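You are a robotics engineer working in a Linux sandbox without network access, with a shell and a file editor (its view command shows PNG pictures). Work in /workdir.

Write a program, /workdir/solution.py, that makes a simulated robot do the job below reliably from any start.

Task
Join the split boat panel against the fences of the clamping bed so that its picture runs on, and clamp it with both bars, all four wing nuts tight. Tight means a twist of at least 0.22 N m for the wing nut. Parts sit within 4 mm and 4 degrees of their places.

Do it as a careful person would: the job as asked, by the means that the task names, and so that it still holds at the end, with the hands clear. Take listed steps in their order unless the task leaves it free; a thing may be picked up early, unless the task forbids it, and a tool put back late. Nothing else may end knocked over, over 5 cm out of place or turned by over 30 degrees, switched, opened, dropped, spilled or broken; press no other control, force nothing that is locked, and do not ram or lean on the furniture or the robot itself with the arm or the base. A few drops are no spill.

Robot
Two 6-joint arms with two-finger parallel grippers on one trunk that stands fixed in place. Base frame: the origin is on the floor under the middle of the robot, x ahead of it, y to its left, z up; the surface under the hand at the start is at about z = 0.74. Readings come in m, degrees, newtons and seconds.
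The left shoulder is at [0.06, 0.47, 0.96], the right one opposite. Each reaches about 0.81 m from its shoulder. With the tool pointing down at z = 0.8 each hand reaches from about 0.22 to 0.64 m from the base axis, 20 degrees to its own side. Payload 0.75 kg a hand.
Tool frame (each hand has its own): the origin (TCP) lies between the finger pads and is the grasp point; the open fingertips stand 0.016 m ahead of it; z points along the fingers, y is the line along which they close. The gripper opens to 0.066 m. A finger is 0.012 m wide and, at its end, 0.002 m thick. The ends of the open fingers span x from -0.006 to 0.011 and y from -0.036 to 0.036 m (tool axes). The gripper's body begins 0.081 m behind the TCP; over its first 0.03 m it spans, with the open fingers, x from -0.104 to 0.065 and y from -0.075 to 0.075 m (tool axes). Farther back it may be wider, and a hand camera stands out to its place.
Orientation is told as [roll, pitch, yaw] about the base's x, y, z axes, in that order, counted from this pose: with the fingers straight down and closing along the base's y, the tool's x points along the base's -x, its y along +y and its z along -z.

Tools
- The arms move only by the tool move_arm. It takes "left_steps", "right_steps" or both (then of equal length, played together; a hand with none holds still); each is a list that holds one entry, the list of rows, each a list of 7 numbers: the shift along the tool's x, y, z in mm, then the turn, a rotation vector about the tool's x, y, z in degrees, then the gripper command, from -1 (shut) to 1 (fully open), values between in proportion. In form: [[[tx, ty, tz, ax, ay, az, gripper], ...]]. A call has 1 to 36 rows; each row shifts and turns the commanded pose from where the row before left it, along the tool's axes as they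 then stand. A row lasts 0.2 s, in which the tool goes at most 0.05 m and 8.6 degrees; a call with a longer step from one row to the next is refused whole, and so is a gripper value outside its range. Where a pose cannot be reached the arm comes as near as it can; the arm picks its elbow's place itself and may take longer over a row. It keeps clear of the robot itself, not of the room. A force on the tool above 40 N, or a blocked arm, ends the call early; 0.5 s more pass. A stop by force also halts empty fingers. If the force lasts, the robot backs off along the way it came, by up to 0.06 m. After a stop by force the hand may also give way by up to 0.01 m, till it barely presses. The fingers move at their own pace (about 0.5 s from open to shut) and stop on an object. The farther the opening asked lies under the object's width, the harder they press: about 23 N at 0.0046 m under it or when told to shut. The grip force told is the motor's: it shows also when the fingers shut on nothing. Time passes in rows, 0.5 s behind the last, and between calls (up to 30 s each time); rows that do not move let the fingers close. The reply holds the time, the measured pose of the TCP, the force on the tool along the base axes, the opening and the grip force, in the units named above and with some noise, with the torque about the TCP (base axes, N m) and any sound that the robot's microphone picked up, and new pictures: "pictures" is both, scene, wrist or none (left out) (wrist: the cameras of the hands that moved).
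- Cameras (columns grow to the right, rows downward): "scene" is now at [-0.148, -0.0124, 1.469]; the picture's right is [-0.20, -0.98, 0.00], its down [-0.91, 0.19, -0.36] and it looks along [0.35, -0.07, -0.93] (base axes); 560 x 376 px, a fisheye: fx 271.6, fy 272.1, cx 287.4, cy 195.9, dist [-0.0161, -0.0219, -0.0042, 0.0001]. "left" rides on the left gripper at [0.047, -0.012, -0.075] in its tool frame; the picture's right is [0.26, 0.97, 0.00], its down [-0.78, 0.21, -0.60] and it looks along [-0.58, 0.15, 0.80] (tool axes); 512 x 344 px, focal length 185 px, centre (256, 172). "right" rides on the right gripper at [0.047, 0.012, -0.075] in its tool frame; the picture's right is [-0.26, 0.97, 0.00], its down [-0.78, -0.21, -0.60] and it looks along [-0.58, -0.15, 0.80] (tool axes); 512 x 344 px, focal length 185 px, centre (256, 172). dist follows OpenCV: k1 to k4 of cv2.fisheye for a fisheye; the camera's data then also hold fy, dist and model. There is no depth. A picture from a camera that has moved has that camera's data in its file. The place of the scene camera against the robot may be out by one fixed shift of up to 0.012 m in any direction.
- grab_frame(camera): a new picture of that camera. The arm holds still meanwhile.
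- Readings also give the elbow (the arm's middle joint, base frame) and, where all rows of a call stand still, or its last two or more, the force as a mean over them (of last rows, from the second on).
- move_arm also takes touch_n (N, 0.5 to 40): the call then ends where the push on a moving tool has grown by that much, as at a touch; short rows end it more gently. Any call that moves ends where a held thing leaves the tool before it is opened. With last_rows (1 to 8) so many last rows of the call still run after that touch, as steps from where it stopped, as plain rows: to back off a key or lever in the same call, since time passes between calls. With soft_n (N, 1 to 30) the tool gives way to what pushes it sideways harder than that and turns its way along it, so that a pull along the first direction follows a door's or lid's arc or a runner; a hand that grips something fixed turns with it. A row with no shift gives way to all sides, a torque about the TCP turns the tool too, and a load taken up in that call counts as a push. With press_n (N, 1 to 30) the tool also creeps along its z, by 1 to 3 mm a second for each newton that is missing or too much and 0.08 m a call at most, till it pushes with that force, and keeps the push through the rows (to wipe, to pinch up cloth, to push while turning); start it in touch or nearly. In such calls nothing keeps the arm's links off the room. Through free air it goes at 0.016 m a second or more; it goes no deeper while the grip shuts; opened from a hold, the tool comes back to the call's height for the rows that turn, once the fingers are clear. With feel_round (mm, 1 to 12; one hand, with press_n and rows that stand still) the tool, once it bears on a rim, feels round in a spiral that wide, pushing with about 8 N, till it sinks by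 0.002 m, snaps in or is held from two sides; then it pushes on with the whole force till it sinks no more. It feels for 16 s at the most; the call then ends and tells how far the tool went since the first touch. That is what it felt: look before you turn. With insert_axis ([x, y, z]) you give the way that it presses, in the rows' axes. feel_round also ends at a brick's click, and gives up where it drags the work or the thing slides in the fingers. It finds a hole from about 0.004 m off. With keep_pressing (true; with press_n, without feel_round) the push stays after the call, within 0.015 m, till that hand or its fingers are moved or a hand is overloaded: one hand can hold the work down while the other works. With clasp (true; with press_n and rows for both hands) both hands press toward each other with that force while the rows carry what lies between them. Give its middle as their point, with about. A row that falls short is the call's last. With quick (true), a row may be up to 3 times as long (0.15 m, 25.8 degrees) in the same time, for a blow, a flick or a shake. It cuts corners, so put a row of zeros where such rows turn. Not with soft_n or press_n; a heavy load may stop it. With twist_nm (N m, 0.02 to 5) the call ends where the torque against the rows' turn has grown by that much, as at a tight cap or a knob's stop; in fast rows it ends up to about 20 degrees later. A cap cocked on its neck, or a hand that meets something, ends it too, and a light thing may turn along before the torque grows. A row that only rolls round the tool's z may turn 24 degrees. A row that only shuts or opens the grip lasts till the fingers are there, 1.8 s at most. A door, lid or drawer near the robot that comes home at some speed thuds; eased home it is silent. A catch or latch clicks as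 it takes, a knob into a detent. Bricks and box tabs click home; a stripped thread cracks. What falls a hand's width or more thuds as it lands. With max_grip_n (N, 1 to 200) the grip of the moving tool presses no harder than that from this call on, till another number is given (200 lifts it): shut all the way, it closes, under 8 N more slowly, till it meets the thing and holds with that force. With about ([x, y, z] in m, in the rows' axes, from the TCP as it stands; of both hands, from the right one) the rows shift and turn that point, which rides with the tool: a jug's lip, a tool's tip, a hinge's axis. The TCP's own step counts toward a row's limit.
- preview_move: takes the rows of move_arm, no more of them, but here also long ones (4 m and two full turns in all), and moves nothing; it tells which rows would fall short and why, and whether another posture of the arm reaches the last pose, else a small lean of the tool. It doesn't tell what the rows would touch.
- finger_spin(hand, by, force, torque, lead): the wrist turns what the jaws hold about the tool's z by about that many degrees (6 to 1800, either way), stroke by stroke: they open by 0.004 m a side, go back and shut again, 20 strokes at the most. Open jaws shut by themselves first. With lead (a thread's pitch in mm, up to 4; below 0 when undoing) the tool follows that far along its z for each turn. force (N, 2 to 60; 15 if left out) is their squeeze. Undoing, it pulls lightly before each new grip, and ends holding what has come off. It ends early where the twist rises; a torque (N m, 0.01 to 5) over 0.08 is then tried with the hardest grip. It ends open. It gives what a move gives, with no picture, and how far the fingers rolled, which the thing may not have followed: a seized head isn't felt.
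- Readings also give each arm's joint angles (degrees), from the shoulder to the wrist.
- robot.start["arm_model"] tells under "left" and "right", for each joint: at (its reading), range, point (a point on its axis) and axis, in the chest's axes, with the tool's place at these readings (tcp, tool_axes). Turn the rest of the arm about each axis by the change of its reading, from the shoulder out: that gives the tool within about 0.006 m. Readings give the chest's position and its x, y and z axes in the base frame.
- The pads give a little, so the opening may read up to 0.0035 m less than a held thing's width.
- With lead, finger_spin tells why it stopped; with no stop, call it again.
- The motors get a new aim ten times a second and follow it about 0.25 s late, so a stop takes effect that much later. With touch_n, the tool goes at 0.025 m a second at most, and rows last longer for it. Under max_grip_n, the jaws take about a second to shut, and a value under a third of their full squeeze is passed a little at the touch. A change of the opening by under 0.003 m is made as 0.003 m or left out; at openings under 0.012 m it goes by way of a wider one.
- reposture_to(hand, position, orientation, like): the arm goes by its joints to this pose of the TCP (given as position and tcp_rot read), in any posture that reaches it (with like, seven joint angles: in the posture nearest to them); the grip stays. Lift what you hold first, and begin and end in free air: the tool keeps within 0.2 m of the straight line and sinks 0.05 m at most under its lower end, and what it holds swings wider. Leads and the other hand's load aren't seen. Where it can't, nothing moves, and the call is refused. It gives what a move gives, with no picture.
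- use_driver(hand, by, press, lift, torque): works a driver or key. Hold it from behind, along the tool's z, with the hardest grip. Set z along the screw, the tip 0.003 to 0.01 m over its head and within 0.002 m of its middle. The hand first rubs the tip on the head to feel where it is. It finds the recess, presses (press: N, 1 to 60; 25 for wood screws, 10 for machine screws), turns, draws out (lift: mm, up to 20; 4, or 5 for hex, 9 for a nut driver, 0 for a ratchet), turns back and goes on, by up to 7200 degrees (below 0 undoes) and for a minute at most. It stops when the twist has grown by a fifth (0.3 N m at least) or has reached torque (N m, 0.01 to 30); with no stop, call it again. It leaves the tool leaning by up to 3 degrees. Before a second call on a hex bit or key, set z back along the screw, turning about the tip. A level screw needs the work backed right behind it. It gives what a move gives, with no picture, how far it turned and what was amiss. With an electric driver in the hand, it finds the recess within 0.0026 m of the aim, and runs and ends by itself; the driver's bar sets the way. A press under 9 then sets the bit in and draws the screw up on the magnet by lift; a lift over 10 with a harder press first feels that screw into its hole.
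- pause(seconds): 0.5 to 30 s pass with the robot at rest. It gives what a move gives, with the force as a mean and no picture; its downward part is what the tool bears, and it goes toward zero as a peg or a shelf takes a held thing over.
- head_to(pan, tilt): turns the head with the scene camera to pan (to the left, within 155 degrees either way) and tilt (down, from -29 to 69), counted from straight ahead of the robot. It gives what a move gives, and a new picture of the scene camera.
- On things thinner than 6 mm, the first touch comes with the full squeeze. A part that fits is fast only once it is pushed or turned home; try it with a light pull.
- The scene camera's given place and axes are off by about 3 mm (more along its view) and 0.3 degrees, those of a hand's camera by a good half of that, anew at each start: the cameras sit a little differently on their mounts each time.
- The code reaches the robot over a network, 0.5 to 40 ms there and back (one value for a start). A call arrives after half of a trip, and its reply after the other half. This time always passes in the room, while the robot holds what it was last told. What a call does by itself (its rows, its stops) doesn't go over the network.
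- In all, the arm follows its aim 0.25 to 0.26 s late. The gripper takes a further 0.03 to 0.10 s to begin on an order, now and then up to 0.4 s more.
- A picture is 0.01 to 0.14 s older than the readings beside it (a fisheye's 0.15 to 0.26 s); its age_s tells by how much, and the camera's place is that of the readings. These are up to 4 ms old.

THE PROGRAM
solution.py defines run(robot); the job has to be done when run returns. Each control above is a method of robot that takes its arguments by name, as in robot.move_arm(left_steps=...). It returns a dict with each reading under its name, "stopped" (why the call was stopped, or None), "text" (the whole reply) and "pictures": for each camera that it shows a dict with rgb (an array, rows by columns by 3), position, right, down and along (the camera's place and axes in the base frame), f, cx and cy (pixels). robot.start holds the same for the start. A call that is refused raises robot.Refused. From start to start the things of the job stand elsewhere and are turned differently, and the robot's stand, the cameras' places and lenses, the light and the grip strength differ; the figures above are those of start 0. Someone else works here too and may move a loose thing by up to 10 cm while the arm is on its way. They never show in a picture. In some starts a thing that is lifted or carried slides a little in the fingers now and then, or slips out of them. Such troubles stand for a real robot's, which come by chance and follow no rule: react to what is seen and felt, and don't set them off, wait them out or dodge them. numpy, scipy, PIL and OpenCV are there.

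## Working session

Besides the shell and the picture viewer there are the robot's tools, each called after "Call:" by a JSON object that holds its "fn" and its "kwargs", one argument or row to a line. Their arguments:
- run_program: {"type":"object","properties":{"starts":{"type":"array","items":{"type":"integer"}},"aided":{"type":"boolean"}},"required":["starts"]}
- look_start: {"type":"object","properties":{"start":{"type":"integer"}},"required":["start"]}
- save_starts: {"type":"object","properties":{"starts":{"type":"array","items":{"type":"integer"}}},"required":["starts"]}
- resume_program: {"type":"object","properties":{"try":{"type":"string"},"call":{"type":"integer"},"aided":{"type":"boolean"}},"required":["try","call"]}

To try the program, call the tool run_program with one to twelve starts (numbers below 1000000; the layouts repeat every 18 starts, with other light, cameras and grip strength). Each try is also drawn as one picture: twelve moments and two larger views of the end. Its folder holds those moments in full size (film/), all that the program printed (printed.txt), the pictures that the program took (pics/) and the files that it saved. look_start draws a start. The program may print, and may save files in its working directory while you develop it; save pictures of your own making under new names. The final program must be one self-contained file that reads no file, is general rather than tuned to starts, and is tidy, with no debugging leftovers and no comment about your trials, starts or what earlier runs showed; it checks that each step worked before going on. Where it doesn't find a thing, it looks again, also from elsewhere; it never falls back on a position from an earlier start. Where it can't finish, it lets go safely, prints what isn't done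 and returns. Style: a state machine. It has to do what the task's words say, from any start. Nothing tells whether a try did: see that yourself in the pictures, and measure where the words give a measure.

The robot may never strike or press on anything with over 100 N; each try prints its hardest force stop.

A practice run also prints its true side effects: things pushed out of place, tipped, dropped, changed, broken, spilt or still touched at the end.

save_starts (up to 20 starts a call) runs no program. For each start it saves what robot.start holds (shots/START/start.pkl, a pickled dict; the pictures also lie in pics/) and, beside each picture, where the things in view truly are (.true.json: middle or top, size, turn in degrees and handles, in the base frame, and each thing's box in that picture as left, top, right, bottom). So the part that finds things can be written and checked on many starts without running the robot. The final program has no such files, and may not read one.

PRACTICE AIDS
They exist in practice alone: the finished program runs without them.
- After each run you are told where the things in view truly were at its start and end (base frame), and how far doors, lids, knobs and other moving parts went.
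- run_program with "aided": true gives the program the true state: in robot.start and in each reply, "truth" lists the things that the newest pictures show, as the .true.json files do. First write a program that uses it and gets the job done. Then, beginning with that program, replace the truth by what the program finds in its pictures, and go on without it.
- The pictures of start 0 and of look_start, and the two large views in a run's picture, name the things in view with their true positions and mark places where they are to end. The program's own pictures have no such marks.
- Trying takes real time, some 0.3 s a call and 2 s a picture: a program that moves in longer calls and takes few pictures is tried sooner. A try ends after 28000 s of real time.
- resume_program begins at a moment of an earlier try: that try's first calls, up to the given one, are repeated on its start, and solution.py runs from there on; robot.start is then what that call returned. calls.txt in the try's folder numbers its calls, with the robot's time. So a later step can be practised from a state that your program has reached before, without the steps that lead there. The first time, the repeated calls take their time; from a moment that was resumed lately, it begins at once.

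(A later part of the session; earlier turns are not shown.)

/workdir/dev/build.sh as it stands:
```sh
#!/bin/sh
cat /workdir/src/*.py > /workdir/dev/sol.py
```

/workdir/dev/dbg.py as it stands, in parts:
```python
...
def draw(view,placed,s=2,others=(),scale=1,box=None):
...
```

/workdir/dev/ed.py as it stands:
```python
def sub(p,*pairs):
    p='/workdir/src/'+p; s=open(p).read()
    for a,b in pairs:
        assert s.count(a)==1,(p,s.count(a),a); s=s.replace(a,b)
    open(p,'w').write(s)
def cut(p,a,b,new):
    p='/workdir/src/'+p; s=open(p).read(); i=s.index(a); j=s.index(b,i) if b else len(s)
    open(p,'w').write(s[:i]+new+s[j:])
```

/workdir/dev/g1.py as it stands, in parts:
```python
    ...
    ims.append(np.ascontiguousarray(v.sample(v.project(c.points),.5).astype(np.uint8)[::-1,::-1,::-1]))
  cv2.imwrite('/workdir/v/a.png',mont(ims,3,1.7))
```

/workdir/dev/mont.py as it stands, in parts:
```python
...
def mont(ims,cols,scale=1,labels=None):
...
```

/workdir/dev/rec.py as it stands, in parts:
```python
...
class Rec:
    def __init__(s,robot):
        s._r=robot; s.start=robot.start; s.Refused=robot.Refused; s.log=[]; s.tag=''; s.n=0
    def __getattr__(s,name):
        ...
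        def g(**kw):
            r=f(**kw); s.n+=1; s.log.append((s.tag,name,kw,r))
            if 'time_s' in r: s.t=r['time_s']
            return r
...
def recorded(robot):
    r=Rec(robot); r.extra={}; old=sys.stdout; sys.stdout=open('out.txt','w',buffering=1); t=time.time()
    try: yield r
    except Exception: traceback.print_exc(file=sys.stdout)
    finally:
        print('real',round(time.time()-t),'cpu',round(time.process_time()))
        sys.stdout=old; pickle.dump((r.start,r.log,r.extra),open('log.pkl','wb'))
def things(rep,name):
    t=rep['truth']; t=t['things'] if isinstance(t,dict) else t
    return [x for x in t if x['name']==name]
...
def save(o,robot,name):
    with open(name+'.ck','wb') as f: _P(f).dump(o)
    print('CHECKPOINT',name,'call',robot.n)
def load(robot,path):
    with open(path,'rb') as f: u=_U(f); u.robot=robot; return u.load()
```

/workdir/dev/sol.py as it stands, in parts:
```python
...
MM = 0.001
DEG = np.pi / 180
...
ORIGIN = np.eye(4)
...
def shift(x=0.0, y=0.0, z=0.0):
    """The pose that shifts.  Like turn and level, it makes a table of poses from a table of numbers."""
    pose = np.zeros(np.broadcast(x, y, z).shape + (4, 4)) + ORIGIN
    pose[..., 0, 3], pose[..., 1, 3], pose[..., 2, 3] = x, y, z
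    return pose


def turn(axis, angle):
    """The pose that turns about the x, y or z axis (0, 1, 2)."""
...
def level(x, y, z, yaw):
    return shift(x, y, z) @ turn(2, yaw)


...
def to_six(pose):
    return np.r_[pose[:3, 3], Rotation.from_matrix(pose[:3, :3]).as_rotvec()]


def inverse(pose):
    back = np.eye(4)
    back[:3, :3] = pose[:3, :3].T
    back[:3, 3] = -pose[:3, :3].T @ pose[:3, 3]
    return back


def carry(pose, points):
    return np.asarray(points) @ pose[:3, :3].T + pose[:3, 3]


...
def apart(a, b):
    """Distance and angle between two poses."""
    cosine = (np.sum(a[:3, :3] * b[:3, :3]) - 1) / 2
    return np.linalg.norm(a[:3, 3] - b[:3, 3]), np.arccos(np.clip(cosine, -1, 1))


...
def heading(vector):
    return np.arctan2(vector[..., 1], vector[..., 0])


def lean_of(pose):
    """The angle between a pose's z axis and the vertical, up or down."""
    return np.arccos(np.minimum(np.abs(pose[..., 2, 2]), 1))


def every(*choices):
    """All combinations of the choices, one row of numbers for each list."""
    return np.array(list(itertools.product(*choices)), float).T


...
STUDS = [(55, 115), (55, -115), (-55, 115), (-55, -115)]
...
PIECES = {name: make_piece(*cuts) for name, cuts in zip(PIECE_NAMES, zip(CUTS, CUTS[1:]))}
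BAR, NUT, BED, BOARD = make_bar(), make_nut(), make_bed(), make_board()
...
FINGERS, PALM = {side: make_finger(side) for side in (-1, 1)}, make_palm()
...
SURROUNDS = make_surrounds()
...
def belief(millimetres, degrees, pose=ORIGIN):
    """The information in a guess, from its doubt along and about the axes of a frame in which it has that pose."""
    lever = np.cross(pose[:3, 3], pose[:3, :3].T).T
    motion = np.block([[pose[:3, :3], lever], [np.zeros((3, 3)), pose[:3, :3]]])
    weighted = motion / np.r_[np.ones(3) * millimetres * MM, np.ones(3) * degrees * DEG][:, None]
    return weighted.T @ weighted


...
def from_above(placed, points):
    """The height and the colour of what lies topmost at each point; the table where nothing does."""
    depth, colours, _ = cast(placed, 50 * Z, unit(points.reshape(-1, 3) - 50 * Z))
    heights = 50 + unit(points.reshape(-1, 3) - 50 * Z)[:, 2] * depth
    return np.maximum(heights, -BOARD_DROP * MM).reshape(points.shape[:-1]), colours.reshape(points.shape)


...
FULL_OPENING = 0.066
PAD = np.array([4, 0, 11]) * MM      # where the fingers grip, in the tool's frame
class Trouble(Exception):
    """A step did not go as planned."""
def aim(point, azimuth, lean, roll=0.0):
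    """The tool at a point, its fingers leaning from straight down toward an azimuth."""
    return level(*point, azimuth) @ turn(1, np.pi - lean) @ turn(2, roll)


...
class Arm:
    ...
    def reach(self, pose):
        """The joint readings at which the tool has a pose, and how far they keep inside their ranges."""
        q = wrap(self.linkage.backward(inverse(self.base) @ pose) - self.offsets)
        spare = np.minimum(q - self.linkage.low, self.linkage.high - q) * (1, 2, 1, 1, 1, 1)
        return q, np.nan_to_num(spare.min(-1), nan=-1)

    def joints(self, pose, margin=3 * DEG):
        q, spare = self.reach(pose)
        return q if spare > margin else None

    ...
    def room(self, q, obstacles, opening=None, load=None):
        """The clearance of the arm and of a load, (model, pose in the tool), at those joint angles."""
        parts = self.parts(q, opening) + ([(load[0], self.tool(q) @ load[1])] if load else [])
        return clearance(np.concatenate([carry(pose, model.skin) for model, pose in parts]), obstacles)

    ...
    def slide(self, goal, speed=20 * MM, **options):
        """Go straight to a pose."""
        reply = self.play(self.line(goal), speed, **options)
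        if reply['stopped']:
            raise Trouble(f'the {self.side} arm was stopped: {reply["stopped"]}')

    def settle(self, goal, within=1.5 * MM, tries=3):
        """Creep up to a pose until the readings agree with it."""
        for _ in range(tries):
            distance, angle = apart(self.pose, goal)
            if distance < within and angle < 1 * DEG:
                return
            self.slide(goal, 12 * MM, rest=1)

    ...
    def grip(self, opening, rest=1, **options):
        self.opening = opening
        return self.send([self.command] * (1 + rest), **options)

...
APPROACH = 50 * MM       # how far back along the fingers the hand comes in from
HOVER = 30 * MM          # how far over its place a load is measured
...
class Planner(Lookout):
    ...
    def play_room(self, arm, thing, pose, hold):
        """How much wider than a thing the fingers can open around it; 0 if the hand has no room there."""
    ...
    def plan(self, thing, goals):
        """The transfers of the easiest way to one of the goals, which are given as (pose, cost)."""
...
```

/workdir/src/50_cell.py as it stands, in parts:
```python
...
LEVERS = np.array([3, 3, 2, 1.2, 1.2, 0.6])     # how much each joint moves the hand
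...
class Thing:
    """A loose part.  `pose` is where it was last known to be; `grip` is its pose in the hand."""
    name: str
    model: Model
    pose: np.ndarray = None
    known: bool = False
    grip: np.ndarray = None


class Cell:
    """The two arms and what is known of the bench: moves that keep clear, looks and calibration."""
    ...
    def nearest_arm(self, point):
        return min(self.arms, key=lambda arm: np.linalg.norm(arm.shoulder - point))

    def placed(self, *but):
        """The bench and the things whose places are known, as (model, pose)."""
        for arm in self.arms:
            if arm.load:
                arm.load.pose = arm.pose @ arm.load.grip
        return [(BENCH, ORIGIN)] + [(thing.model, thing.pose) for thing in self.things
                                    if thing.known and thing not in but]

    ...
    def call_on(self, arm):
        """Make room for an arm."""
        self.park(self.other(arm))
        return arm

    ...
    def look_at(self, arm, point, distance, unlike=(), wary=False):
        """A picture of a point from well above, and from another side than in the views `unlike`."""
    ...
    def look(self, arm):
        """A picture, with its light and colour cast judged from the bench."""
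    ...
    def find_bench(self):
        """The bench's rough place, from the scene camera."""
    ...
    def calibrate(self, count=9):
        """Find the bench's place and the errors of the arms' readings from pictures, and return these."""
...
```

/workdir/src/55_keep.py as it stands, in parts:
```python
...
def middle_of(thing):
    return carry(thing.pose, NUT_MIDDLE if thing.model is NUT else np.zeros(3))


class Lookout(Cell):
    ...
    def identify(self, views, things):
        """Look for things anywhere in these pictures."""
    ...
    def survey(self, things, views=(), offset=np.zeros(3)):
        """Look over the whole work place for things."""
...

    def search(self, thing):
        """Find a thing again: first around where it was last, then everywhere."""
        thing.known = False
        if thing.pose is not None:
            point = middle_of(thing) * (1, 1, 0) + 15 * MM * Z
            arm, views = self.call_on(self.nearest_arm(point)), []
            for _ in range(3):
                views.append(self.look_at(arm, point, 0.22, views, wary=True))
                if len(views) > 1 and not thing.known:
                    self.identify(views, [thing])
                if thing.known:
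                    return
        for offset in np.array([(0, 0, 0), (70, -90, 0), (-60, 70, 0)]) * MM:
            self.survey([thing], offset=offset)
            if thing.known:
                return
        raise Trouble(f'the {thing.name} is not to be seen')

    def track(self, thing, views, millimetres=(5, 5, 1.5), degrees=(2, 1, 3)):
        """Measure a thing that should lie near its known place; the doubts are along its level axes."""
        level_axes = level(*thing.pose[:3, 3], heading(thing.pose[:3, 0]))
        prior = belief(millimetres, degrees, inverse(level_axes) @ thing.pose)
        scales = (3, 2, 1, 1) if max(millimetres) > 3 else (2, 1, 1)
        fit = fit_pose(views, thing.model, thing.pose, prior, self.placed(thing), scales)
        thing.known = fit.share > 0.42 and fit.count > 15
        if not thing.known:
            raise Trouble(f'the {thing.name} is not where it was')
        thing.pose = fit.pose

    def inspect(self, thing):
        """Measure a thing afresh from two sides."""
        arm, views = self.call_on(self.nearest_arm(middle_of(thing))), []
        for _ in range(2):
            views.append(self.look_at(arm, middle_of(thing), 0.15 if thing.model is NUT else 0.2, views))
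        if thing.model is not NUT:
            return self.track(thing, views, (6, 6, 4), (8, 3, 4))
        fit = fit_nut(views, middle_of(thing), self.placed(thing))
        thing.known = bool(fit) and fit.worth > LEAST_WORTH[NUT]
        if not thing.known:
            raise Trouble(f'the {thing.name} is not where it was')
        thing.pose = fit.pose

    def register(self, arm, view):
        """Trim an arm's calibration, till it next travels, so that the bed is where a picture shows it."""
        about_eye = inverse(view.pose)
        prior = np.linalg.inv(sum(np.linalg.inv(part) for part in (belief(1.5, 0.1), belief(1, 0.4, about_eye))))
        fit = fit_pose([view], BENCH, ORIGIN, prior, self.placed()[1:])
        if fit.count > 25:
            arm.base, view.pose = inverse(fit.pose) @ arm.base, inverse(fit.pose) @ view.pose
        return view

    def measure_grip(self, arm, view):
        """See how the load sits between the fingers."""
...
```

```bash
cd /workdir/dev; python3 - <<'E'
from ed import *
cut('55_keep.py','    def search(self','    def track(self','''    def inspect(self, thing, distance, count=2, wary=False):
        """Look for a thing around its last place, from several sides."""
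        point = middle_of(thing)
        point[2] = from_above(self.placed(thing), point)[0] + 10 * MM
        arm, views = self.call_on(self.nearest_arm(point)), []
        for _ in range(count):
            views.append(self.look_at(arm, point, distance, views, wary))
        thing.known = False
        self.identify(views, [thing])
        thing.close = thing.known and not wary

    def search(self, thing):
        """Find a thing again: first around where it was last, then everywhere."""
        if thing.pose is not None:
            self.inspect(thing, 0.24, 3, wary=True)
        for offset in np.array([(0, 0, 0), (70, -90, 0), (-60, 70, 0)]) * MM:
            if not thing.known:
                self.survey([thing], offset=offset)
        if not thing.known:
            raise Trouble(f'the {thing.name} is not to be seen')

''')
cut('55_keep.py','    def inspect(self, thing):','    def register','')
sub('50_cell.py',('''`pose` is where it was last known to be; `grip` is its pose in the hand."""
    name: str
    model: Model
    pose: np.ndarray = None
    known: bool = False
    grip: np.ndarray = None
''','''"""
    name: str
    model: Model
    pose: np.ndarray = None     # where it was last seen or put
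    known: bool = False         # it is believed to be there still
    close: bool = False         # that has been seen from close by
    grip: np.ndarray = None     # its pose in the tool's frame, while it is held
'''),('"""A loose part.  """','"""A loose part."""'))
E
cat > /workdir/src/65_hands.py <<'E'
# ------------------------------------------------------------------------------------ handling

class Hands(Planner):
    """Takes, carries, sets down and pushes things."""

    def take(self, arm, thing, hold):
        self.call_on(arm)
        for _ in range(3):
            expected, extra = thing.pose, self.play_room(arm, thing, thing.pose, hold)
            if not extra:
                raise Trouble(f'there is no room to take the {thing.name} that way')
            arm.opening = min(hold.width + extra, FULL_OPENING)
            self.travel(arm, arm.joints(thing.pose @ hold.pose @ shift(z=-APPROACH)), rest=2)
            self.track(thing, [self.look(arm)])
            if apart(expected, thing.pose)[0] < 8 * MM:
                break
        tool = thing.pose @ hold.pose
        arm.settle(tool @ shift(z=-18 * MM), 3 * MM)
        arm.settle(tool, tries=2)
        miss = (inverse(arm.pose) @ tool)[:3, 3]
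        arm.grip(0)
        if abs(arm.width + 1.5 * MM - hold.width) > 4 * MM:
            thing.known = False
            arm.grip(min(hold.width + extra, FULL_OPENING))
            raise Trouble(f'the fingers did not close on the {thing.name} as they should')
        arm.load, thing.grip = thing, shift(miss[0], 0, miss[2]) @ inverse(hold.pose)
        arm.slide(shift(z=HOVER) @ arm.pose, 12 * MM)

    def bring(self, arm, pose):
        """Carry the load to a pose in the air, and see how it sits in the hand there."""
        self.travel(arm, arm.joints(pose @ inverse(arm.load.grip), 1 * DEG), rest=2)
        self.measure_grip(arm, self.register(arm, self.look(arm)))

    def set_down(self, arm, release, rest, snug=np.zeros(3)):
        """Lower the load to a pose, slide it on by `snug` and let go; it should then lie at `rest`."""
        self.bring(arm, shift(z=HOVER) @ release)
        tool = release @ inverse(arm.load.grip)
        arm.settle(shift(z=12 * MM) @ tool, 2.5 * MM)
        arm.settle(shift(z=1 * MM) @ tool, tries=2)
        arm.slide(shift(*snug - 1 * MM * Z) @ tool, 3 * MM, rest=1, touching=True)
        miss = (arm.pose @ arm.load.grip)[:2, 3] - release[:2, 3]
        self.let_go(arm, shift(*miss) @ rest)

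    def let_go(self, arm, rest, extra=8 * MM):
        thing, arm.load = arm.load, None
        thing.pose = rest
        arm.grip(min(arm.width + 1.5 * MM + extra, FULL_OPENING))
        self.withdraw(arm)

    def withdraw(self, arm):
        """Draw the fingers back the way they point."""
        arm.slide(arm.pose @ shift(z=-35 * MM), 15 * MM)

    def pushers(self, thing, point, way, distance):
        """Arms and poses in which the shut fingertips touch a point on a thing's side, the easiest first."""
        tips = np.concatenate([finger.skin for finger in FINGERS.values()])
        obstacles, found = self.placed(thing) + [(SURROUNDS, ORIGIN)], []
        for azimuth, lean, roll in every(range(-90, 91, 30), (0, 15, 30, 45), range(-180, 180, 45)).T * DEG:
            tool = aim(np.zeros(3), heading(way) + azimuth, lean, roll)
            points = carry(tool, tips)
            points[:, 2] -= (lowest := points[:, 2].min())
            front = max(points[points[:, 2] < 14 * MM], key=lambda spot: spot @ way)
            tool = shift(*point - (front[0], front[1], lowest + 3 * MM)) @ tool
            for arm in self.arms:
                strain = max(arm.strain(shift(*way * along) @ tool) for along in (-8 * MM, distance + 8 * MM))
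                travel = np.abs((arm.reach(tool)[0] - arm.q) * LEVERS).max()
                if np.isfinite(strain):
                    found.append((strain + 0.4 * travel + 0.2 * abs(azimuth), arm, tool))
        for _, arm, tool in sorted(found, key=lambda option: option[0]):
            start = shift(*-way * 6 * MM) @ tool
            way_in = [arm.joints(pose) for pose in (shift(z=HOVER) @ start, start, shift(*way * distance) @ tool)]
            if all(q is not None and arm.room(q, obstacles, 0) > 4 * MM for q in way_in):
                yield arm, tool

    def push(self, thing, point, way, distance, beyond):
        """Push a point on a thing's side by a distance, to a stop, aiming a little beyond it."""
        arm, tool = next(self.pushers(thing, carry(thing.pose, point), way, distance), (None, None))
        if arm is None:
            raise Trouble(f'neither arm can push the {thing.name}')
        self.call_on(arm).opening = 0
        start, end = shift(*-way * 6 * MM) @ tool, shift(*way * distance) @ tool
        self.travel(arm, arm.joints(shift(z=HOVER) @ start), rest=1)
        arm.settle(shift(z=15 * MM) @ start, 3 * MM)
        arm.settle(start, 2 * MM, 2)
        for more in (0, 2.5 * MM):
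            arm.slide(shift(*way * (beyond + more)) @ end, 5 * MM, rest=1, touching=True)
            if (arm.pose[:3, 3] - end[:3, 3]) @ way > 0:
                break
        arm.slide(shift(*-way * 6 * MM) @ end, 10 * MM)
        arm.slide(shift(*-way * 6 * MM + HOVER * Z) @ end)
        thing.pose = shift(*way * distance) @ thing.pose
        return arm


E
cat > /workdir/src/90_job.py <<'E'
# ------------------------------------------------------------------------------------- the job

MOST_TROUBLES = 20


def piece_error(piece):
    """A piece's shift from its place and its turn from there."""
    home = PIECES[piece.name][1]
    return piece.pose[:3, 3] - home[:3, 3], to_six(inverse(home) @ piece.pose)[3:]


def is_joined(piece):
    offset, turned = piece_error(piece)
    return np.linalg.norm(offset) < 2 * MM and np.linalg.norm(turned) < 1.5 * DEG


def is_in_lane(piece):
    """Whether a piece lies flat on the bed where pushing will bring it home."""
    offset, turned = piece_error(piece)
    return -30 * MM < offset[0] and -40 * MM < offset[1] < 3 * MM and offset[0] < 3 * MM \
        and abs(offset[2]) < 2.2 * MM and np.linalg.norm(turned[:2]) < 2.5 * DEG and abs(turned[2]) < 10 * DEG


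class Job:
    """The state machine.  Each state is a method that does one step and returns the next state."""

    def __init__(self, robot):
        self.pieces = [Thing(name, model) for name, (model, _) in PIECES.items()]
        self.bars = [Thing('clamping bar', BAR) for _ in range(2)]
        self.nuts = [Thing('wing nut', NUT) for _ in STUDS]
        self.hands = Hands(robot, self.pieces + self.bars + self.nuts)
        self.thing, self.pushes, self.troubles, self.ready = None, 0, 0, False

    def run(self, state=None):
        state = state or self.get_ready
        while state:
            try:
                state = state()
            except Trouble as trouble:
                print(f'Trouble: {trouble}.')
                self.troubles += 1
                state = self.recover if self.troubles <= MOST_TROUBLES else None

    def get_ready(self):
        self.hands.find_bench()
        self.hands.survey(self.hands.things, self.hands.calibrate())
        self.ready = True
        return self.choose

    def choose(self):
        """Pick the next step from what is known."""
        for self.thing in self.pieces:
            if not self.thing.known:
                return self.search
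            if not is_joined(self.thing):
                return self.push_piece if is_in_lane(self.thing) and self.pushes < 6 else self.lay_piece
            if not self.thing.close:
                return self.check_pieces
        return None

    def search(self):
        self.hands.search(self.thing)
        return self.choose

    def fetch(self, goals):
        """Take the thing up.  Returns the transfer if it goes to a goal; a relay is finished here."""
        step = self.hands.plan(self.thing, goals)[0]
        self.hands.take(step.arm, self.thing, step.hold)
        if step.rest is None:
            return step
        self.hands.set_down(step.arm, step.release, step.rest)
        return None

    def lay_piece(self):
        home = PIECES[self.thing.name][1]
        step = self.fetch([(shift(-6 * MM, -gap * MM) @ home, gap / 30) for gap in (14, 20, 27)])
        if step:
            self.hands.set_down(step.arm, step.release, step.release, 8 * MM * X)
            self.pushes = 0
        return self.choose

    def push_piece(self):
        piece, (offset, turned) = self.thing, piece_error(self.thing)
        outline = piece.model.solids[0].rings[0] * (1, 1, 0)
        if -offset[0] > max(2 * MM, 0.4 * -offset[1]) or (-offset[0] > -offset[1] and abs(turned[2]) < 1 * DEG):
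            point, way = outline[:2].mean(0), X
        else:
            point, way = outline[1:3].mean(0), Y
        self.hands.push(piece, point, way, -offset @ way, (3 + self.pushes) * MM)
        self.pushes += 1
        return self.check_pieces

    def check_pieces(self):
        hands = self.hands
        laid = [piece for piece in self.pieces if piece.known and is_in_lane(piece) or piece is self.thing]
        point = np.mean([piece.pose[:3, 3] for piece in laid], 0)
        arm = min(hands.arms, key=lambda arm: np.linalg.norm(arm.pose[:3, 3] - point))
        view = hands.register(arm, hands.look_at(hands.call_on(arm), point, 0.2))
        for piece in laid:
            hands.track(piece, [view], (4, 4, 1), (1, 0.5, 3))
            piece.close = True
        return self.choose

    def recover(self):
        hands = self.hands
        for arm in hands.arms:
            if arm.load and arm.width < 4 * MM:
                hands.placed()
                arm.load.known, arm.load = False, None
            if arm.load:
                raise NotImplementedError
            if arm.room(arm.q, hands.obstacles(arm)) < 12 * MM:
                hands.withdraw(arm)
        return self.choose if self.ready else self.get_ready


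def run(robot):
    Job(robot).run()
E
cat > dev.py <<'E'
"dev-only: tracing and checkpoints around the real program"
from dbg import *
from rec import *
import os
def P(p): return '(%.1f,%.1f,%.1f|%.1f/%.1f)'%(*p[:3,3]/MM,heading(p[:3,0])/DEG,np.arccos(np.clip(p[2,2],-1,1))/DEG)
ROBOT=[None]
def say(*a): r=ROBOT[0]; print('%4d %5.0f'%(r.n,r.t),*a)
def trace(cls,name,before=None,after=None):
    f=getattr(cls,name)
    def g(s,*a,**k):
        if before: before(s,*a,**k)
        r=f(s,*a,**k)
        if after: after(s,r,*a,**k)
        return r
    g.__name__=name; setattr(cls,name,g)
def truth(job,kind):
    r=ROBOT[0]; T=getattr(r,'truth',{}); bed=T.get('clamping bed')
    if not bed: return ''
    b=np.r_[bed[0]['centre'][:2],.752]
    return ' TRUE '+' '.join('(%d,%d,%d|%d/%d)'%(*np.round((np.array(x['centre'])-b)/MM),x['yaw'],x.get('tilt',0)) for x in T.get(kind,[]))
LAST={}
_fit=sol.fit_pose
def fit_pose(*a,**k):
    f=_fit(*a,**k); LAST['fit']=f; return f
sol.fit_pose=fit_pose
def F(): f=LAST['fit']; return 's%.2f n%d'%(f.share,f.count)
def install():
    trace(Lookout,'identify',after=lambda s,r,v,T:say('identify',*[t.name[:3]+(P(t.pose) if t.known else '?') for t in T]))
    trace(Lookout,'track',after=lambda s,r,t,*a:say('  track',t.name,P(t.pose),F(),truth(s,t.name)))
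    trace(Lookout,'register',after=lambda s,r,*a:say('  register',to_six(LAST['fit'].pose)*[1e3,1e3,1e3,57,57,57],F()))
    def mg0(s,arm,v): LAST['grip']=arm.load.grip
    trace(Lookout,'measure_grip',mg0,lambda s,r,arm,v:say('  grip change',to_six(shift(*-PAD)@arm.load.grip@inverse(LAST['grip'])@shift(*PAD))*[1e3,1e3,1e3,57,57,57],F(),'w %.1f'%(arm.width/MM),P(arm.pose@arm.load.grip),truth(s,arm.load.name)))
    def pl(s,r,t,g):
        pose=t.pose; out=[]
        for st in r: out.append('%s w%d %d>%d %s'%(st.arm.side[0],st.hold.width/MM,lean_of(pose@st.hold.pose)/DEG,lean_of(st.release@st.hold.pose)/DEG,P(st.release))); pose=st.rest
        say('plan',t.name,' ; '.join(out))
    trace(Planner,'plan',after=pl)
    trace(Hands,'let_go',lambda s,arm,rest,*a:say('  let go',P(arm.pose@arm.load.grip)))
    trace(Hands,'push',lambda s,t,p,w,d,b:say('push',t.name,w,'%.1f'%(d/MM)),lambda s,r,*a:say('  by',r.side,'lean %d'%(lean_of(r.pose)/DEG)))
    trace(Arm,'settle',after=lambda s,r,g,*a,**k:VERBOSE and say('    settle',(s.pose[:3,3]-g[:3,3])/MM,'%.1f'%(apart(s.pose,g)[1]/DEG)))
    def ck(job):
        for a in job.hands.arms: assert not a.load
        save(job,ROBOT[0],'c%d'%ROBOT[0].n)
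    trace(Job,'choose',ck)
    trace(Job,'recover',lambda s:say('recover',F()))
VERBOSE=True
install()
def start(robot,resume=None,then=None):
    with recorded(robot) as robot:
        ROBOT[0]=robot
        if resume:
            job=load(robot,'/workdir/runs/%s/c%d.ck'%resume); robot.n=resume[1]
            (then or (lambda j:j.run(j.choose)))(job)
        else: Job(robot).run()
        say('END')
E
python3 - <<'E'
s=open('rec.py').read()
s=s.replace("s.tag=''; s.n=0","s.tag=''; s.n=0; s.t=0; s.truth={}")
s=s.replace("""s.log.append((s.tag,name,kw,r))
""","""s.log.append((s.n,name,kw,{k:v for k,v in r.items() if k not in('pictures','text')}))
            if r.get('truth') and r.get('pictures'):
                t=r['truth']; t=t['things'] if isinstance(t,dict) else t
                for n in {x['name'] for x in t}: s.truth[n]=[x for x in t if x['name']==n]
            odd=[l for l in r.get('text','').split('\\n') if l and not l.startswith(('left','right','chest','head p','time_s','pictures'))]
            if odd or r.get('stopped'): print('   #',s.n,r.get('stopped'),odd)
""")
s=s.replace("pickle.dump((r.start,r.log,r.extra)","pickle.dump((None,r.log,r.extra)")
s=s.replace("    print('CHECKPOINT',name,'call',robot.n)\n","")
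open('rec.py','w').write(s)
E
sh build.sh; cat > ../solution.py <<'E'
import sys; sys.path.insert(0,'/workdir/dev')
import dev
def run(robot): dev.start(robot)
E
python3 -c "import dev"; python3 - <<'E'
import pickle
l=pickle.load(open('/workdir/runs/016_start2/log.pkl','rb'))[1]
print([x for x in l if x[1]=='grab_frame'][0][3]['text']); print([x for x in l if x[1]=='move_arm'][0][3]['text'])
E
```

```text
taken
time_s: 31.2
left_position: [0.3596, 0.4733, 1.0377]
left_tcp_rot: [-0.1, 0.5, 0.0]
left_contact_force: [11.2, -0.4, 1.9]
left_moment: [0.01, -0.34, 0.01]
left_width: 0.066
left_finger_force: 0.1
left_joint angles: [-0.7, -10.7, 0.0, 106.1, 0.1, 85.2, -0.8]
left_elbow: [0.063, 0.4699, 1.266]
right_position: [0.4141, -0.0596, 0.8479]
right_tcp_rot: [-1.0, -0.6, -169.6]
right_contact_force: [-4.3, -5.4, 1.1]
right_moment: [-0.12, -0.01, 0.04]
right_width: 0.0408
right_finger_force: 32.8
right_joint angles: [48.8, 44.7, 0.0, 61.5, 1.2, 73.6, -141.9]
right_elbow: [0.227, -0.279, 1.1311]
right joints allow a turn about the tool's z of: [310.0, -30.0]
chest position: [0.0, -0.0001, 0.9598]
chest axes: [[1.0, 0.0, 0.0], [0.0, 1.0, 0.0], [0.0, 0.0, 1.0]]
head pan, tilt: [21.6, 58.8]
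```

```bash
cd /workdir/dev; sed -i "s/'time_s','pictures'))/'time_s','pictures','taken'))/" rec.py
```

```text
(no output)
```

Call:
{"fn": "run_program", "kwargs": {
  "starts": [18,21,23,26],
  "aided": true
}}

```text
start 18: the program ran to its end; ended at 242 s after 114 calls; force stops 0; side effects: clamp piece1 is still touched; picture: runs/018_start18/film.png
truly, at the start (base frame, m): sun piece middle [0.474, -0.244, 0.762], turned 92.0 degrees; red sail piece middle [0.478, 0.266, 0.762], turned -90.0 degrees; white sail piece middle [0.478, -0.15, 0.762], turned -90.0 degrees; sprig piece middle [0.478, 0.352, 0.762], turned -90.0 degrees; clamping bar middle [0.318, 0.215, 0.762], turned -90.0 degrees; clamping bar middle [0.318, -0.105, 0.762], turned -90.0 degrees; wing nut middle [0.594, 0.426, 0.761], turned 48.0 degrees; wing nut middle [0.425, 0.469, 0.749], turned -86.0 degrees; wing nut middle [0.421, -0.339, 0.761], turned 8.0 degrees; clamp work board middle [0.443, 0.055, 0.749], turned -90.0 degrees; clamping bed middle [0.473, 0.055, 0.786], turned -90.0 degrees; clamp leaflet middle [0.736, 0.15, 0.873], turned -91.0 degrees
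truly, at the end (base frame, m): sun piece middle [0.471, -0.246, 0.787], turned 92.0 degrees; red sail piece middle [0.478, 0.266, 0.762], turned -90.0 degrees; white sail piece middle [0.478, -0.15, 0.762], turned -90.0 degrees; sprig piece middle [0.478, 0.352, 0.762], turned -90.0 degrees; clamping bar middle [0.318, 0.215, 0.762], turned -90.0 degrees; clamping bar middle [0.318, -0.105, 0.762], turned -90.0 degrees; wing nut middle [0.594, 0.426, 0.761], turned 48.0 degrees; wing nut middle [0.494, -0.329, 0.761], turned -166.0 degrees; wing nut middle [0.425, 0.469, 0.749], turned -86.0 degrees; wing nut middle [0.421, -0.339, 0.761], turned 8.0 degrees; blue work t-shirt middle [0.482, 0.603, 0.784], its own corners (two of the hem, then the upper outer ends) [[0.576, 0.611, 0.744], [0.471, 0.584, 0.742], [0.562, 0.731, 0.752], [0.551, 0.543, 0.741]], the middle of its top edge [0.372, 0.634, 0.744], 12% lying open; clamping bed middle [0.473, 0.055, 0.786], turned -90.0 degrees; clamp work board middle [0.443, 0.055, 0.749], turned -90.0 degrees

start 21: the program ran to its end; ended at 304 s after 170 calls; force stops 0; side effects: none; picture: runs/018_start21/film.png
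truly, at the start (base frame, m): sun piece middle [0.528, -0.334, 0.762], turned -90.0 degrees; red sail piece middle [0.518, 0.179, 0.762], turned -84.0 degrees; white sail piece middle [0.528, -0.25, 0.762], turned -90.0 degrees; sprig piece middle [0.528, 0.252, 0.762], turned -90.0 degrees; clamping bar middle [0.314, 0.164, 0.753], turned -89.0 degrees; clamping bar middle [0.368, -0.205, 0.762], turned -90.0 degrees; wing nut middle [0.527, 0.318, 0.761], turned 57.0 degrees; wing nut middle [0.455, 0.339, 0.761], turned -100.0 degrees; wing nut middle [0.391, -0.437, 0.761], turned 23.0 degrees; clamp work board middle [0.493, -0.045, 0.749], turned -90.0 degrees; clamping bed middle [0.523, -0.045, 0.786], turned -90.0 degrees
truly, at the end (base frame, m): sun piece middle [0.523, 0.017, 0.782], turned -90.0 degrees; red sail piece middle [0.525, -0.02, 0.782], turned -90.0 degrees; white sail piece middle [0.525, -0.063, 0.782], turned -90.0 degrees; sprig piece middle [0.529, -0.102, 0.786], turned -90.0 degrees; clamping bar middle [0.314, 0.164, 0.753], turned -89.0 degrees; clamping bar middle [0.368, -0.205, 0.762], turned -90.0 degrees; wing nut middle [0.527, 0.318, 0.761], turned 57.0 degrees; wing nut middle [0.455, 0.339, 0.761], turned -100.0 degrees; wing nut middle [0.391, -0.437, 0.761], turned 23.0 degrees; clamping bed middle [0.524, -0.044, 0.786], turned -90.0 degrees; clamp work board middle [0.494, -0.045, 0.749], turned -90.0 degrees; blue work t-shirt middle [0.532, 0.502, 0.784], its own corners (two of the hem, then the upper outer ends) [[0.626, 0.51, 0.744], [0.522, 0.483, 0.742], [0.613, 0.631, 0.752], [0.601, 0.443, 0.741]], the middle of its top edge [0.422, 0.534, 0.744], 12% lying open; clamp leaflet middle [0.784, -0.037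, 0.873], turned -86.0 degrees

start 23: the program ran to its end; ended at 196 s after 108 calls; force stops 0; side effects: none; picture: runs/018_start23/film.png
truly, at the start (base frame, m): sun piece middle [0.528, -0.433, 0.762], turned -90.0 degrees; red sail piece middle [0.528, 0.066, 0.762], turned -90.0 degrees; white sail piece middle [0.528, -0.35, 0.762], turned -90.0 degrees; sprig piece middle [0.528, 0.152, 0.762], turned -90.0 degrees; clamping bar middle [0.368, 0.015, 0.762], turned -90.0 degrees; clamping bar middle [0.368, -0.305, 0.762], turned -90.0 degrees; wing nut middle [0.592, 0.239, 0.761], turned -5.0 degrees; wing nut middle [0.393, 0.198, 0.761], turned 128.0 degrees; wing nut middle [0.44, -0.506, 0.761], turned -177.0 degrees; clamping bed middle [0.523, -0.145, 0.786], turned -90.0 degrees; clamp work board middle [0.493, -0.145, 0.749], turned -90.0 degrees; blue work t-shirt middle [0.532, 0.402, 0.784], its own corners (two of the hem, then the upper outer ends) [[0.626, 0.41, 0.744], [0.522, 0.383, 0.742], [0.613, 0.531, 0.752], [0.601, 0.343, 0.741]], the middle of its top edge [0.422, 0.434, 0.744], 12% lying open; clamp leaflet middle [0.774, -0.136, 0.873], turned -90.0 degrees
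truly, at the end (base frame, m): sun piece middle [0.524, -0.084, 0.782], turned -90.0 degrees; red sail piece middle [0.488, 0.055, 0.762], turned -90.0 degrees; white sail piece middle [0.528, -0.35, 0.762], turned -90.0 degrees; sprig piece middle [0.528, 0.152, 0.762], turned -90.0 degrees; clamping bar middle [0.368, 0.015, 0.762], turned -90.0 degrees; wing nut middle [0.592, 0.239, 0.761], turned -5.0 degrees; wing nut middle [0.393, 0.198, 0.761], turned 128.0 degrees; wing nut middle [0.44, -0.506, 0.761], turned -177.0 degrees; clamp work board middle [0.494, -0.145, 0.749], turned -90.0 degrees; clamping bed middle [0.523, -0.144, 0.786], turned -90.0 degrees; blue work t-shirt middle [0.532, 0.402, 0.784], its own corners (two of the hem, then the upper outer ends) [[0.626, 0.41, 0.744], [0.522, 0.383, 0.742], [0.613, 0.531, 0.752], [0.601, 0.343, 0.741]], the middle of its top edge [0.422, 0.434, 0.744], 12% lying open; clamp leaflet middle [0.774, -0.136, 0.873], turned -90.0 degrees; folded work t-shirt middle [0.513, 0.746, 0.769], turned -89.0 degrees; folded work t-shirt middle [0.53, 0.751, 0.749], turned -91.0 degrees

start 26: the program ran to its end; ended at 1733 s after 1194 calls; force stops 0; side effects: none; picture: runs/018_start26/film.png
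truly, at the start (base frame, m): sun piece middle [0.632, -0.458, 0.758], turned 97.0 degrees; red sail piece middle [0.528, 0.166, 0.762], turned -90.0 degrees; white sail piece middle [0.528, -0.25, 0.762], turned -90.0 degrees; sprig piece middle [0.528, 0.252, 0.762], turned -90.0 degrees; clamping bar middle [0.354, 0.09, 0.762], turned -80.0 degrees; clamping bar middle [0.346, -0.248, 0.762], turned 95.0 degrees; wing nut middle [0.604, 0.317, 0.761], turned 150.0 degrees; wing nut middle [0.593, -0.386, 0.761], turned -178.0 degrees; wing nut middle [0.505, 0.323, 0.761], turned 167.0 degrees; wing nut middle [0.406, -0.361, 0.761], turned 30.0 degrees; clamp work board middle [0.493, -0.045, 0.749], turned -90.0 degrees; clamping bed middle [0.523, -0.045, 0.786], turned -90.0 degrees
truly, at the end (base frame, m): sun piece middle [0.632, -0.458, 0.758], turned 97.0 degrees; red sail piece middle [0.528, 0.166, 0.762], turned -90.0 degrees; white sail piece middle [0.528, -0.25, 0.762], turned -90.0 degrees; sprig piece middle [0.528, 0.252, 0.762], turned -90.0 degrees; clamping bar middle [0.354, 0.09, 0.762], turned -80.0 degrees; clamping bar middle [0.346, -0.248, 0.762], turned 95.0 degrees; wing nut middle [0.604, 0.317, 0.761], turned 150.0 degrees; wing nut middle [0.505, 0.323, 0.761], turned 167.0 degrees; wing nut middle [0.406, -0.361, 0.761], turned 30.0 degrees; blue work t-shirt middle [0.532, 0.502, 0.784], its own corners (two of the hem, then the upper outer ends) [[0.626, 0.51, 0.744], [0.522, 0.483, 0.742], [0.613, 0.631, 0.752], [0.601, 0.443, 0.741]], the middle of its top edge [0.422, 0.534, 0.744], 12% lying open
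```

```bash
cd /workdir/runs; cut -c1-260 018_start21/out.txt | head -90
```

```text
  60   114 identify sun(5.1,-285.0,11.0|-0.1/0.4) red(-5.8,223.2,10.6|5.8/0.4) whi(5.3,-204.9,10.7|0.1/0.3) spr(4.7,295.4,10.5|-0.0/0.2) cla(-155.2,-160.4,9.8|90.0/1.0) cla(-210.3,209.1,1.5|91.4/90.8) win(-137.2,-382.2,7.5|-158.6/86.7) win(71.4,-349.5,9.2|-63.
  60   114 plan sun piece r w41 20>20 (-4.8,37.6,30.0|0.0/0.0)
  62   137   track sun piece (5.6,-285.1,10.4|-0.2/0.3) s0.53 n136  TRUE (5,-289,10|-90/0)
  63   138     settle [-2.1  -0.29 -0.24] 0.2
  64   139     settle [ 0.74 -0.02 -0.33] 0.1
  68   145   register [ 0.02  0.12 -0.49 -0.19 -0.06 -0.08] s0.70 n263
  68   145   grip change [-1.58 -0.39  1.61  0.19 -0.71 -0.12] s0.50 n138 w 40.8 (-1.3,33.3,64.6|-0.8/0.6)  TRUE (-1,30,66|-91/2)
  69   146     settle [ 1.08 -0.73 -0.17] 0.4
  70   147     settle [ 0.05 -0.37  0.18] 0.2
  71   149   let go (0.1,40.4,28.8|0.2/0.2)
  73   151 push sun piece [0. 1. 0.] 24.2
  75   157     settle [ 0.6  -0.27  2.57] 0.4
  76   158     settle [-1.25 -0.92 -0.29] 0.6
  79   162   by right lean 30
  81   166   register [-0.06  0.33 -0.94  0.04  0.02  0.01] s0.60 n248
  81   166   track sun piece (-0.1,64.4,30.1|0.0/0.0) s0.51 n103  TRUE (0,61,30|-90/0)
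  81   166 plan red sail piece l w39 40>40 (-4.8,2.6,30.0|0.0/0.0)
  84   175   track red sail piece (-4.7,223.0,9.9|5.8/0.2) s0.60 n203  TRUE (-5,224,10|-84/0)
  85   176     settle [ 0.97 -2.7  -0.36] 0.4
  86   177     settle [-0.42 -0.26  0.93] 0.1
  90   183   register [ 0.01  0.8   0.1  -0.01  0.08  0.05] s0.57 n150
  90   183   grip change [ 0.51  0.2  -0.66  0.06 -0.63 -0.2 ] s0.66 n168 w 39.1 (-5.3,4.8,61.5|0.7/1.2)  TRUE (-6,7,61|-89/1)
  92   185     settle [ 0.79  0.21 -1.85] 0.3
  93   186     settle [ 0.67 -0.14 -0.24] 0.1
  94   187   let go (1.1,0.4,31.1|-0.4/0.2)
  96   190 push red sail piece [0. 1. 0.] 22.1
  99   199     settle [0.41 0.21 2.2 ] 0.5
 100   200     settle [-1.25  0.33 -1.03] 0.3
 103   204   by right lean 14
 105   205   register [-0.04  0.53 -0.31 -0.    0.07 -0.04] s0.65 n248
 105   205   track sun piece (-0.2,64.5,30.2|-0.2/0.1) s0.72 n81  TRUE (0,61,30|-90/0)
 105   205   track red sail piece (0.2,22.5,30.5|-0.5/0.1) s0.63 n107  TRUE (1,24,30|-90/0)
 105   205 plan white sail piece r w40 10>10 (-4.8,-33.4,30.0|0.0/0.0)
 107   209   track white sail piece (4.4,-204.8,8.7|-0.1/1.0) s0.56 n191  TRUE (5,-205,10|-90/0)
 109   212     settle [ 0.11  0.46 -0.63] 0.2
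 110   213     settle [-1.22 -0.54 -0.46] 0.1
 114   218   register [ 0.36  1.03 -0.6   0.11  0.02 -0.09] s0.66 n83
 114   218   grip change [ 0.17 -0.45 -0.43  0.47  0.05 -0.1 ] s0.61 n214 w 40.3 (-2.9,-35.4,65.0|-0.1/0.9)  TRUE (-2,-35,65|-90/1)
 117   222     settle [-0.73 -1.06 -0.1 ] 0.4
 118   222     settle [0.44 0.37 0.2 ] 0.2
 119   224   let go (0.4,-29.7,30.0|0.2/0.4)
 121   226 push white sail piece [0. 1. 0.] 10.3
 123   230     settle [0.13 0.38 1.83] 0.3
 124   231     settle [-1.21 -0.69 -1.3 ] 0.5
 127   234   by right lean 15
 129   237   register [ 0.66  1.17 -0.29 -0.   -0.01  0.04] s0.63 n240
 129   237   track sun piece (0.2,64.5,30.3|-0.4/0.2) s0.68 n81  TRUE (0,61,30|-90/0)
 129   237   track red sail piece (0.4,22.2,30.9|-0.1/0.2) s0.62 n94  TRUE (1,24,30|-90/0)
 129   237   track white sail piece (0.7,-20.0,29.6|0.4/0.1) s0.49 n103  TRUE (1,-20,30|-90/0)
 129   237 plan sprig piece l w42 19>20 (-35.0,25.0,51.0|-15.0/0.0) ; r w43 20>20 (-4.8,-81.4,30.0|0.0/0.0)
 132   250   track sprig piece (4.7,295.1,8.0|0.2/0.6) s0.58 n152  TRUE (4,296,10|-90/0)
 133   251     settle [-0.63 -0.99  0.17] 0.4
 134   252     settle [-0.37 -0.4   0.25] 0.4
 138   258   register [ 0.87  1.01 -0.35  0.04  0.17 -0.01] s0.65 n163
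 138   258   grip change [-1.75  0.7  -0.83  0.08 -1.84 -0.17] s0.46 n127 w 40.6 (-36.8,25.4,82.6|-14.8/1.6)  TRUE (-36,28,84|-105/1)
 139   259     settle [ 0.25 -0.18 -1.44] 0.2
 141   261     settle [ 0.72  0.91 -1.13] 0.3
 142   262   let go (-35.4,24.8,50.4|-15.2/0.1)
 144   265 plan sprig piece r w43 20>20 (-4.8,-81.4,30.0|0.0/0.0)
 147   274   track sprig piece (-34.1,26.0,49.6|-15.4/1.5) s0.71 n168  TRUE (-34,27,50|-105/0)
 148   275     settle [ 0.94  0.15 -0.38] 0.3
 150   277     settle [-0.5  -0.97 -1.23] 0.5
 154   283   register [ 0.89  1.44 -0.16 -0.06  0.01 -0.17] s0.53 n76
 154   283   grip change [-3.76 -0.61  5.47  0.96 -2.93  0.06] s0.51 n145 w 41.3 (-5.7,-83.4,56.9|0.3/3.3)  TRUE (-4,-81,63|-90/2)
 157   286     settle [-0.78  0.18 -1.64] 0.3
 158   287     settle [-0.2   0.18  0.17] 0.5
 159   288   let go (2.3,-81.5,28.6|0.0/0.2)
 161   290 push sprig piece [0. 1. 0.] 20.1
 163   295     settle [0.79 1.56 1.72] 0.3
 164   296     settle [-0.18  0.46 -0.17] 0.2
 168   301   by right lean 0
 170   304   register [ 0.8   1.08 -0.61 -0.    0.17  0.01] s0.70 n321
 170   304   track sun piece (-0.1,64.4,30.5|-0.2/0.2) s0.54 n86  TRUE (-1,61,30|-90/0)
 170   304   track red sail piece (0.2,22.2,31.0|-0.0/0.3) s0.63 n117  TRUE (1,24,30|-90/0)
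 170   304   track white sail piece (0.8,-20.4,29.7|0.1/0.1) s0.48 n106  TRUE (1,-19,30|-90/0)
 170   304   track sprig piece (4.9,-61.6,30.3|-0.7/0.1) s0.72 n105  TRUE (5,-58,34|-90/2)
Trouble: neither arm can bring the sprig piece to its place.
 170   304 recover s0.72 n105
Trouble: neither arm can bring the sprig piece to its place.
 170   304 recover s0.72 n105
Trouble: neither arm can bring the sprig piece to its place.
 170   304 recover s0.72 n105
Trouble: neither arm can bring the sprig piece to its place.
 170   304 recover s0.72 n105
Trouble: neither arm can bring the sprig piece to its place.
 170   304 recover s0.72 n105
Trouble: neither arm can bring the sprig piece to its place.
 170   304 recover s0.72 n105
Trouble: neither arm can bring the sprig piece to its place.
 170   304 recover s0.72 n105
```

```bash
cd /workdir/runs; for s in 18 23; do echo == $s; grep -v settle 018_start$s/out.txt | cut -c1-330 | tail -32; done; echo == 26; head -8 018_start26/out.txt | cut -c1-400
```

```text
== 18
  84   178 identify sun(0.1,-303.5,9.8|-178.3/0.9)
  84   178 plan sun piece r w40 9>10 (-70.0,-25.0,30.0|75.0/0.0) ; l w40 0>0 (-4.8,50.6,30.0|0.0/0.0)
Trouble: the sun piece is not where it was.
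  86   186 recover s0.41 n114
  92   195 identify sun(0.0,-303.6,10.0|-178.3/0.9)
  92   195 plan sun piece r w40 9>10 (-70.0,-25.0,30.0|75.0/0.0) ; l w40 0>0 (-4.8,50.6,30.0|0.0/0.0)
Trouble: the sun piece is not where it was.
  94   202 recover s0.40 n111
 100   211 identify sun(-0.0,-303.5,10.3|-178.2/0.5)
 100   211 plan sun piece r w40 9>10 (-70.0,-25.0,30.0|75.0/0.0) ; l w40 0>0 (-4.8,50.6,30.0|0.0/0.0)
Trouble: the sun piece is not where it was.
 102   220 recover s0.38 n103
 108   228 identify sun(0.0,-303.3,10.0|-178.3/0.5)
 108   228 plan sun piece r w40 9>10 (-70.0,-25.0,30.0|75.0/0.0) ; l w40 0>0 (-4.8,50.6,30.0|0.0/0.0)
 110   236   track sun piece (0.9,-303.4,9.6|-178.0/0.9) s0.43 n119  TRUE (1,-299,10|92/0)
Trouble: no clear way for the right arm.
 114   242 recover s0.43 n119
Traceback (most recent call last):
  File "/workdir/dev/rec.py", line 21, in recorded
    try: yield r
         ^^^^^^^
  File "/workdir/dev/dev.py", line 54, in start
    else: Job(robot).run()
          ~~~~~~~~~~~~~~^^
  File "/workdir/dev/sol.py", line 1587, in run
    state = state()
  File "/workdir/dev/dev.py", line 12, in g
    r=f(s,*a,**k)
  File "/workdir/dev/sol.py", line 1660, in recover
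    raise NotImplementedError
NotImplementedError
real 465 cpu 56
== 23
  62   124   track sun piece (6.0,-286.0,9.2|-0.2/0.4) s0.61 n161  TRUE (5,-288,10|-90/0)
  68   133   register [ 0.27 -0.52 -0.64 -0.02 -0.01 -0.13] s0.75 n161
  68   133   grip change [ 0.21  0.02  0.14 -0.79  0.1  -0.21] s0.51 n136 w 39.8 (-4.1,49.1,61.2|-0.0/0.3)  TRUE (-4,45,62|-90/1)
  72   137   let go (0.8,52.2,29.8|0.1/0.5)
  74   139 push sun piece [0. 1. 0.] 12.4
  82   149   by right lean 15
  84   151   register [ 0.44  0.86 -0.8  -0.01  0.17 -0.02] s0.78 n310
  84   151   track sun piece (0.5,64.0,30.8|-0.1/0.2) s0.59 n206  TRUE (1,60,30|-90/0)
  84   151 plan red sail piece l w43 20>20 (-35.0,200.0,10.0|0.0/0.0) ; r w37 40>40 (-4.8,-4.4,30.0|0.0/0.0)
  87   163   track red sail piece (4.7,210.6,9.2|-0.0/1.1) s0.73 n271  TRUE (5,210,10|-90/0)
  93   169   register [ 1.63  0.37  0.79 -0.01 -0.19  0.09] s0.74 n231
  93   169   grip change [-0.66 -0.14 -0.33  0.46 -0.44  0.06] s0.69 n293 w 42.5 (-35.8,199.1,43.0|0.2/0.4)  TRUE (-35,199,44|-90/1)
  98   174   let go (-34.4,199.5,9.9|0.0/0.0)
 100   176 plan red sail piece r w37 40>40 (-4.8,-4.4,30.0|0.0/0.0)
 104   190   track red sail piece (-33.8,198.9,10.3|-0.3/0.7) s0.68 n204  TRUE (-33,200,10|-90/0)
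Trouble: no clear way for the right arm.
 108   196 recover s0.68 n204
Traceback (most recent call last):
  File "/workdir/dev/rec.py", line 21, in recorded
    try: yield r
         ^^^^^^^
  File "/workdir/dev/dev.py", line 54, in start
    else: Job(robot).run()
          ~~~~~~~~~~~~~~^^
  File "/workdir/dev/sol.py", line 1587, in run
    state = state()
  File "/workdir/dev/dev.py", line 12, in g
    r=f(s,*a,**k)
  File "/workdir/dev/sol.py", line 1660, in recover
    raise NotImplementedError
NotImplementedError
real 390 cpu 33
== 26
  60   108 identify sun? red(5.0,210.6,9.5|-0.1/0.4) whi(5.2,-205.6,9.2|-0.0/1.2) spr(5.5,295.5,9.7|0.2/0.8) cla(-176.9,-202.9,10.5|95.4/3.6) cla(-169.2,135.2,9.8|99.9/1.6) win(68.7,-353.5,10.3|180.0/87.4) win(73.2,352.3,9.3|143.1/102.2) win(-19.7,356.2,9.0|168.1/105.0) win(-123.0,-306.1,11.0|35.8/92.0)
  78   150 identify sun?
  96   177 identify sun?
 114   203 identify sun?
Trouble: the sun piece is not to be seen.
 114   203 recover s0.24 n49
 132   227 identify sun?
 150   254 identify sun?
```

```bash
cd /workdir/dev; ls ../runs/018_start21 | head -30 | tr '\n' ' '; ls ../runs/018_start21/pics | head -8; cat ../runs/018_start21/pics/062_right.json | head -c 600; cat > rp.py <<'E'
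"dev-only: replays the replies of an earlier run, for looking into the vision"
import dev, json
from dev import *
class Replay(Rec):
    def __init__(s,run,n=0):
        s.run='/workdir/runs/'+run; s.log={x[0]:x for x in pickle.load(open(s.run+'/log.pkl','rb'))[1]}; s.n=n; s.t=0; s.truth={}
    def reply(s,n):
        _,name,kw,r=s.log[n]; r=dict(r); r['pictures']={}; s.t=r.get('time_s',0)
        for f in glob.glob(s.run+'/pics/%03d_*.png'%n):
            side=f[:-4].split('_')[-1]; p=json.load(open(f[:-4]+'.json')); p['rgb']=cv2.imread(f)[...,::-1].copy(); r['pictures'][side]=p
        if r.get('truth') and r['pictures']:
            t=r['truth']; t=t['things'] if isinstance(t,dict) else t
            for k in {x['name'] for x in t}: s.truth[k]=[x for x in t if x['name']==k]
        return r
    def __getattr__(s,name):
        def g(**kw):
            s.n+=1; assert s.log[s.n][1]==name,(s.n,name,s.log[s.n][1]); return s.reply(s.n)
        return g
def at(run,n,ck=None):
    "the job of the last checkpoint before call n, with the arms as at call n"
    r=Replay(run,n); ROBOT[0]=r
    ck=ck or max(k for k in (int(os.path.basename(f)[1:-3]) for f in glob.glob(r.run+'/c*.ck')) if k<=n)
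    job=load(r,r.run+'/c%d.ck'%ck)
    for a in job.hands.arms: a.take(r.reply(n))
    return job
def view(job,n):
    r=ROBOT[0]; rep=r.reply(n); side=list(rep['pictures'])[0]; arm=job.hands.arms[side=='right']; arm.take(rep); r.n=n-1
    return arm,job.hands.look(arm)
def looks(run,a,b):
    r=Replay(run); return [n for n in range(a,b+1) if n in r.log and r.log[n][1]=='grab_frame']
def show(ims,cols=2,scale=1): cv2.imwrite('/workdir/v/a.png',mont([np.ascontiguousarray(i[::-1,::-1]) for i in ims],cols,scale))
E
cat > r1.py <<'E'
from rp import *
ims=[]
job=at('018_start18',86); h=job.hands; arm,v=view(job,86); t=job.pieces[0]
f=sol.fit_pose([v],t.model,t.pose,belief(4,2),h.placed(t),(3,2,1,1)); print(P(f.pose),F()); ims.append(draw(v,[(t.model,f.pose)],1.5,h.placed(t)))
job=at('018_start21',154); h=job.hands; arm,v=view(job,154); t=job.pieces[3]
true=level(-.0045,-.083,.0615,0)@turn(1,-2*DEG)
for g,sc in ((true,(2,1,1)),(true,(4,3,2,1,1)),(shift(-.0057,-.0834,.0569),(1,1))):
    f=sol.fit_pose([v],t.model,g,belief(4,4),h.placed(t),sc); print(P(f.pose),F()); ims.append(draw(v,[(t.model,f.pose)],1.5,h.placed(t)))
show(ims)
E
python3 r1.py
```

```text
c105.ck c121.ck c129.ck c144.ck c161.ck c170.ck c60.ck c73.ck c81.ck c96.ck calls.txt film film.png log.pkl out.txt pics printed.txt solution.py 000_left.json
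000_left.png
000_right.json
000_right.png
000_scene.json
000_scene.png
004_scene.json
004_scene.pngcat: ../runs/018_start21/pics/062_right.json: No such file or directory
Traceback (most recent call last):
  File "/workdir/dev/r1.py", line 3, in <module>
    job=at('018_start18',86); h=job.hands; arm,v=view(job,86); t=job.pieces[0]
  File "/workdir/dev/rp.py", line 24, in at
    for a in job.hands.arms: a.take(r.reply(n))
                             ~~~~~~^^^^^^^^^^^^
  File "/workdir/dev/sol.py", line 828, in take
    self.read = shift(*reply[side + '_position'])
                       ~~~~~^^^^^^^^^^^^^^^^^^^^
KeyError: 'left_position'
```

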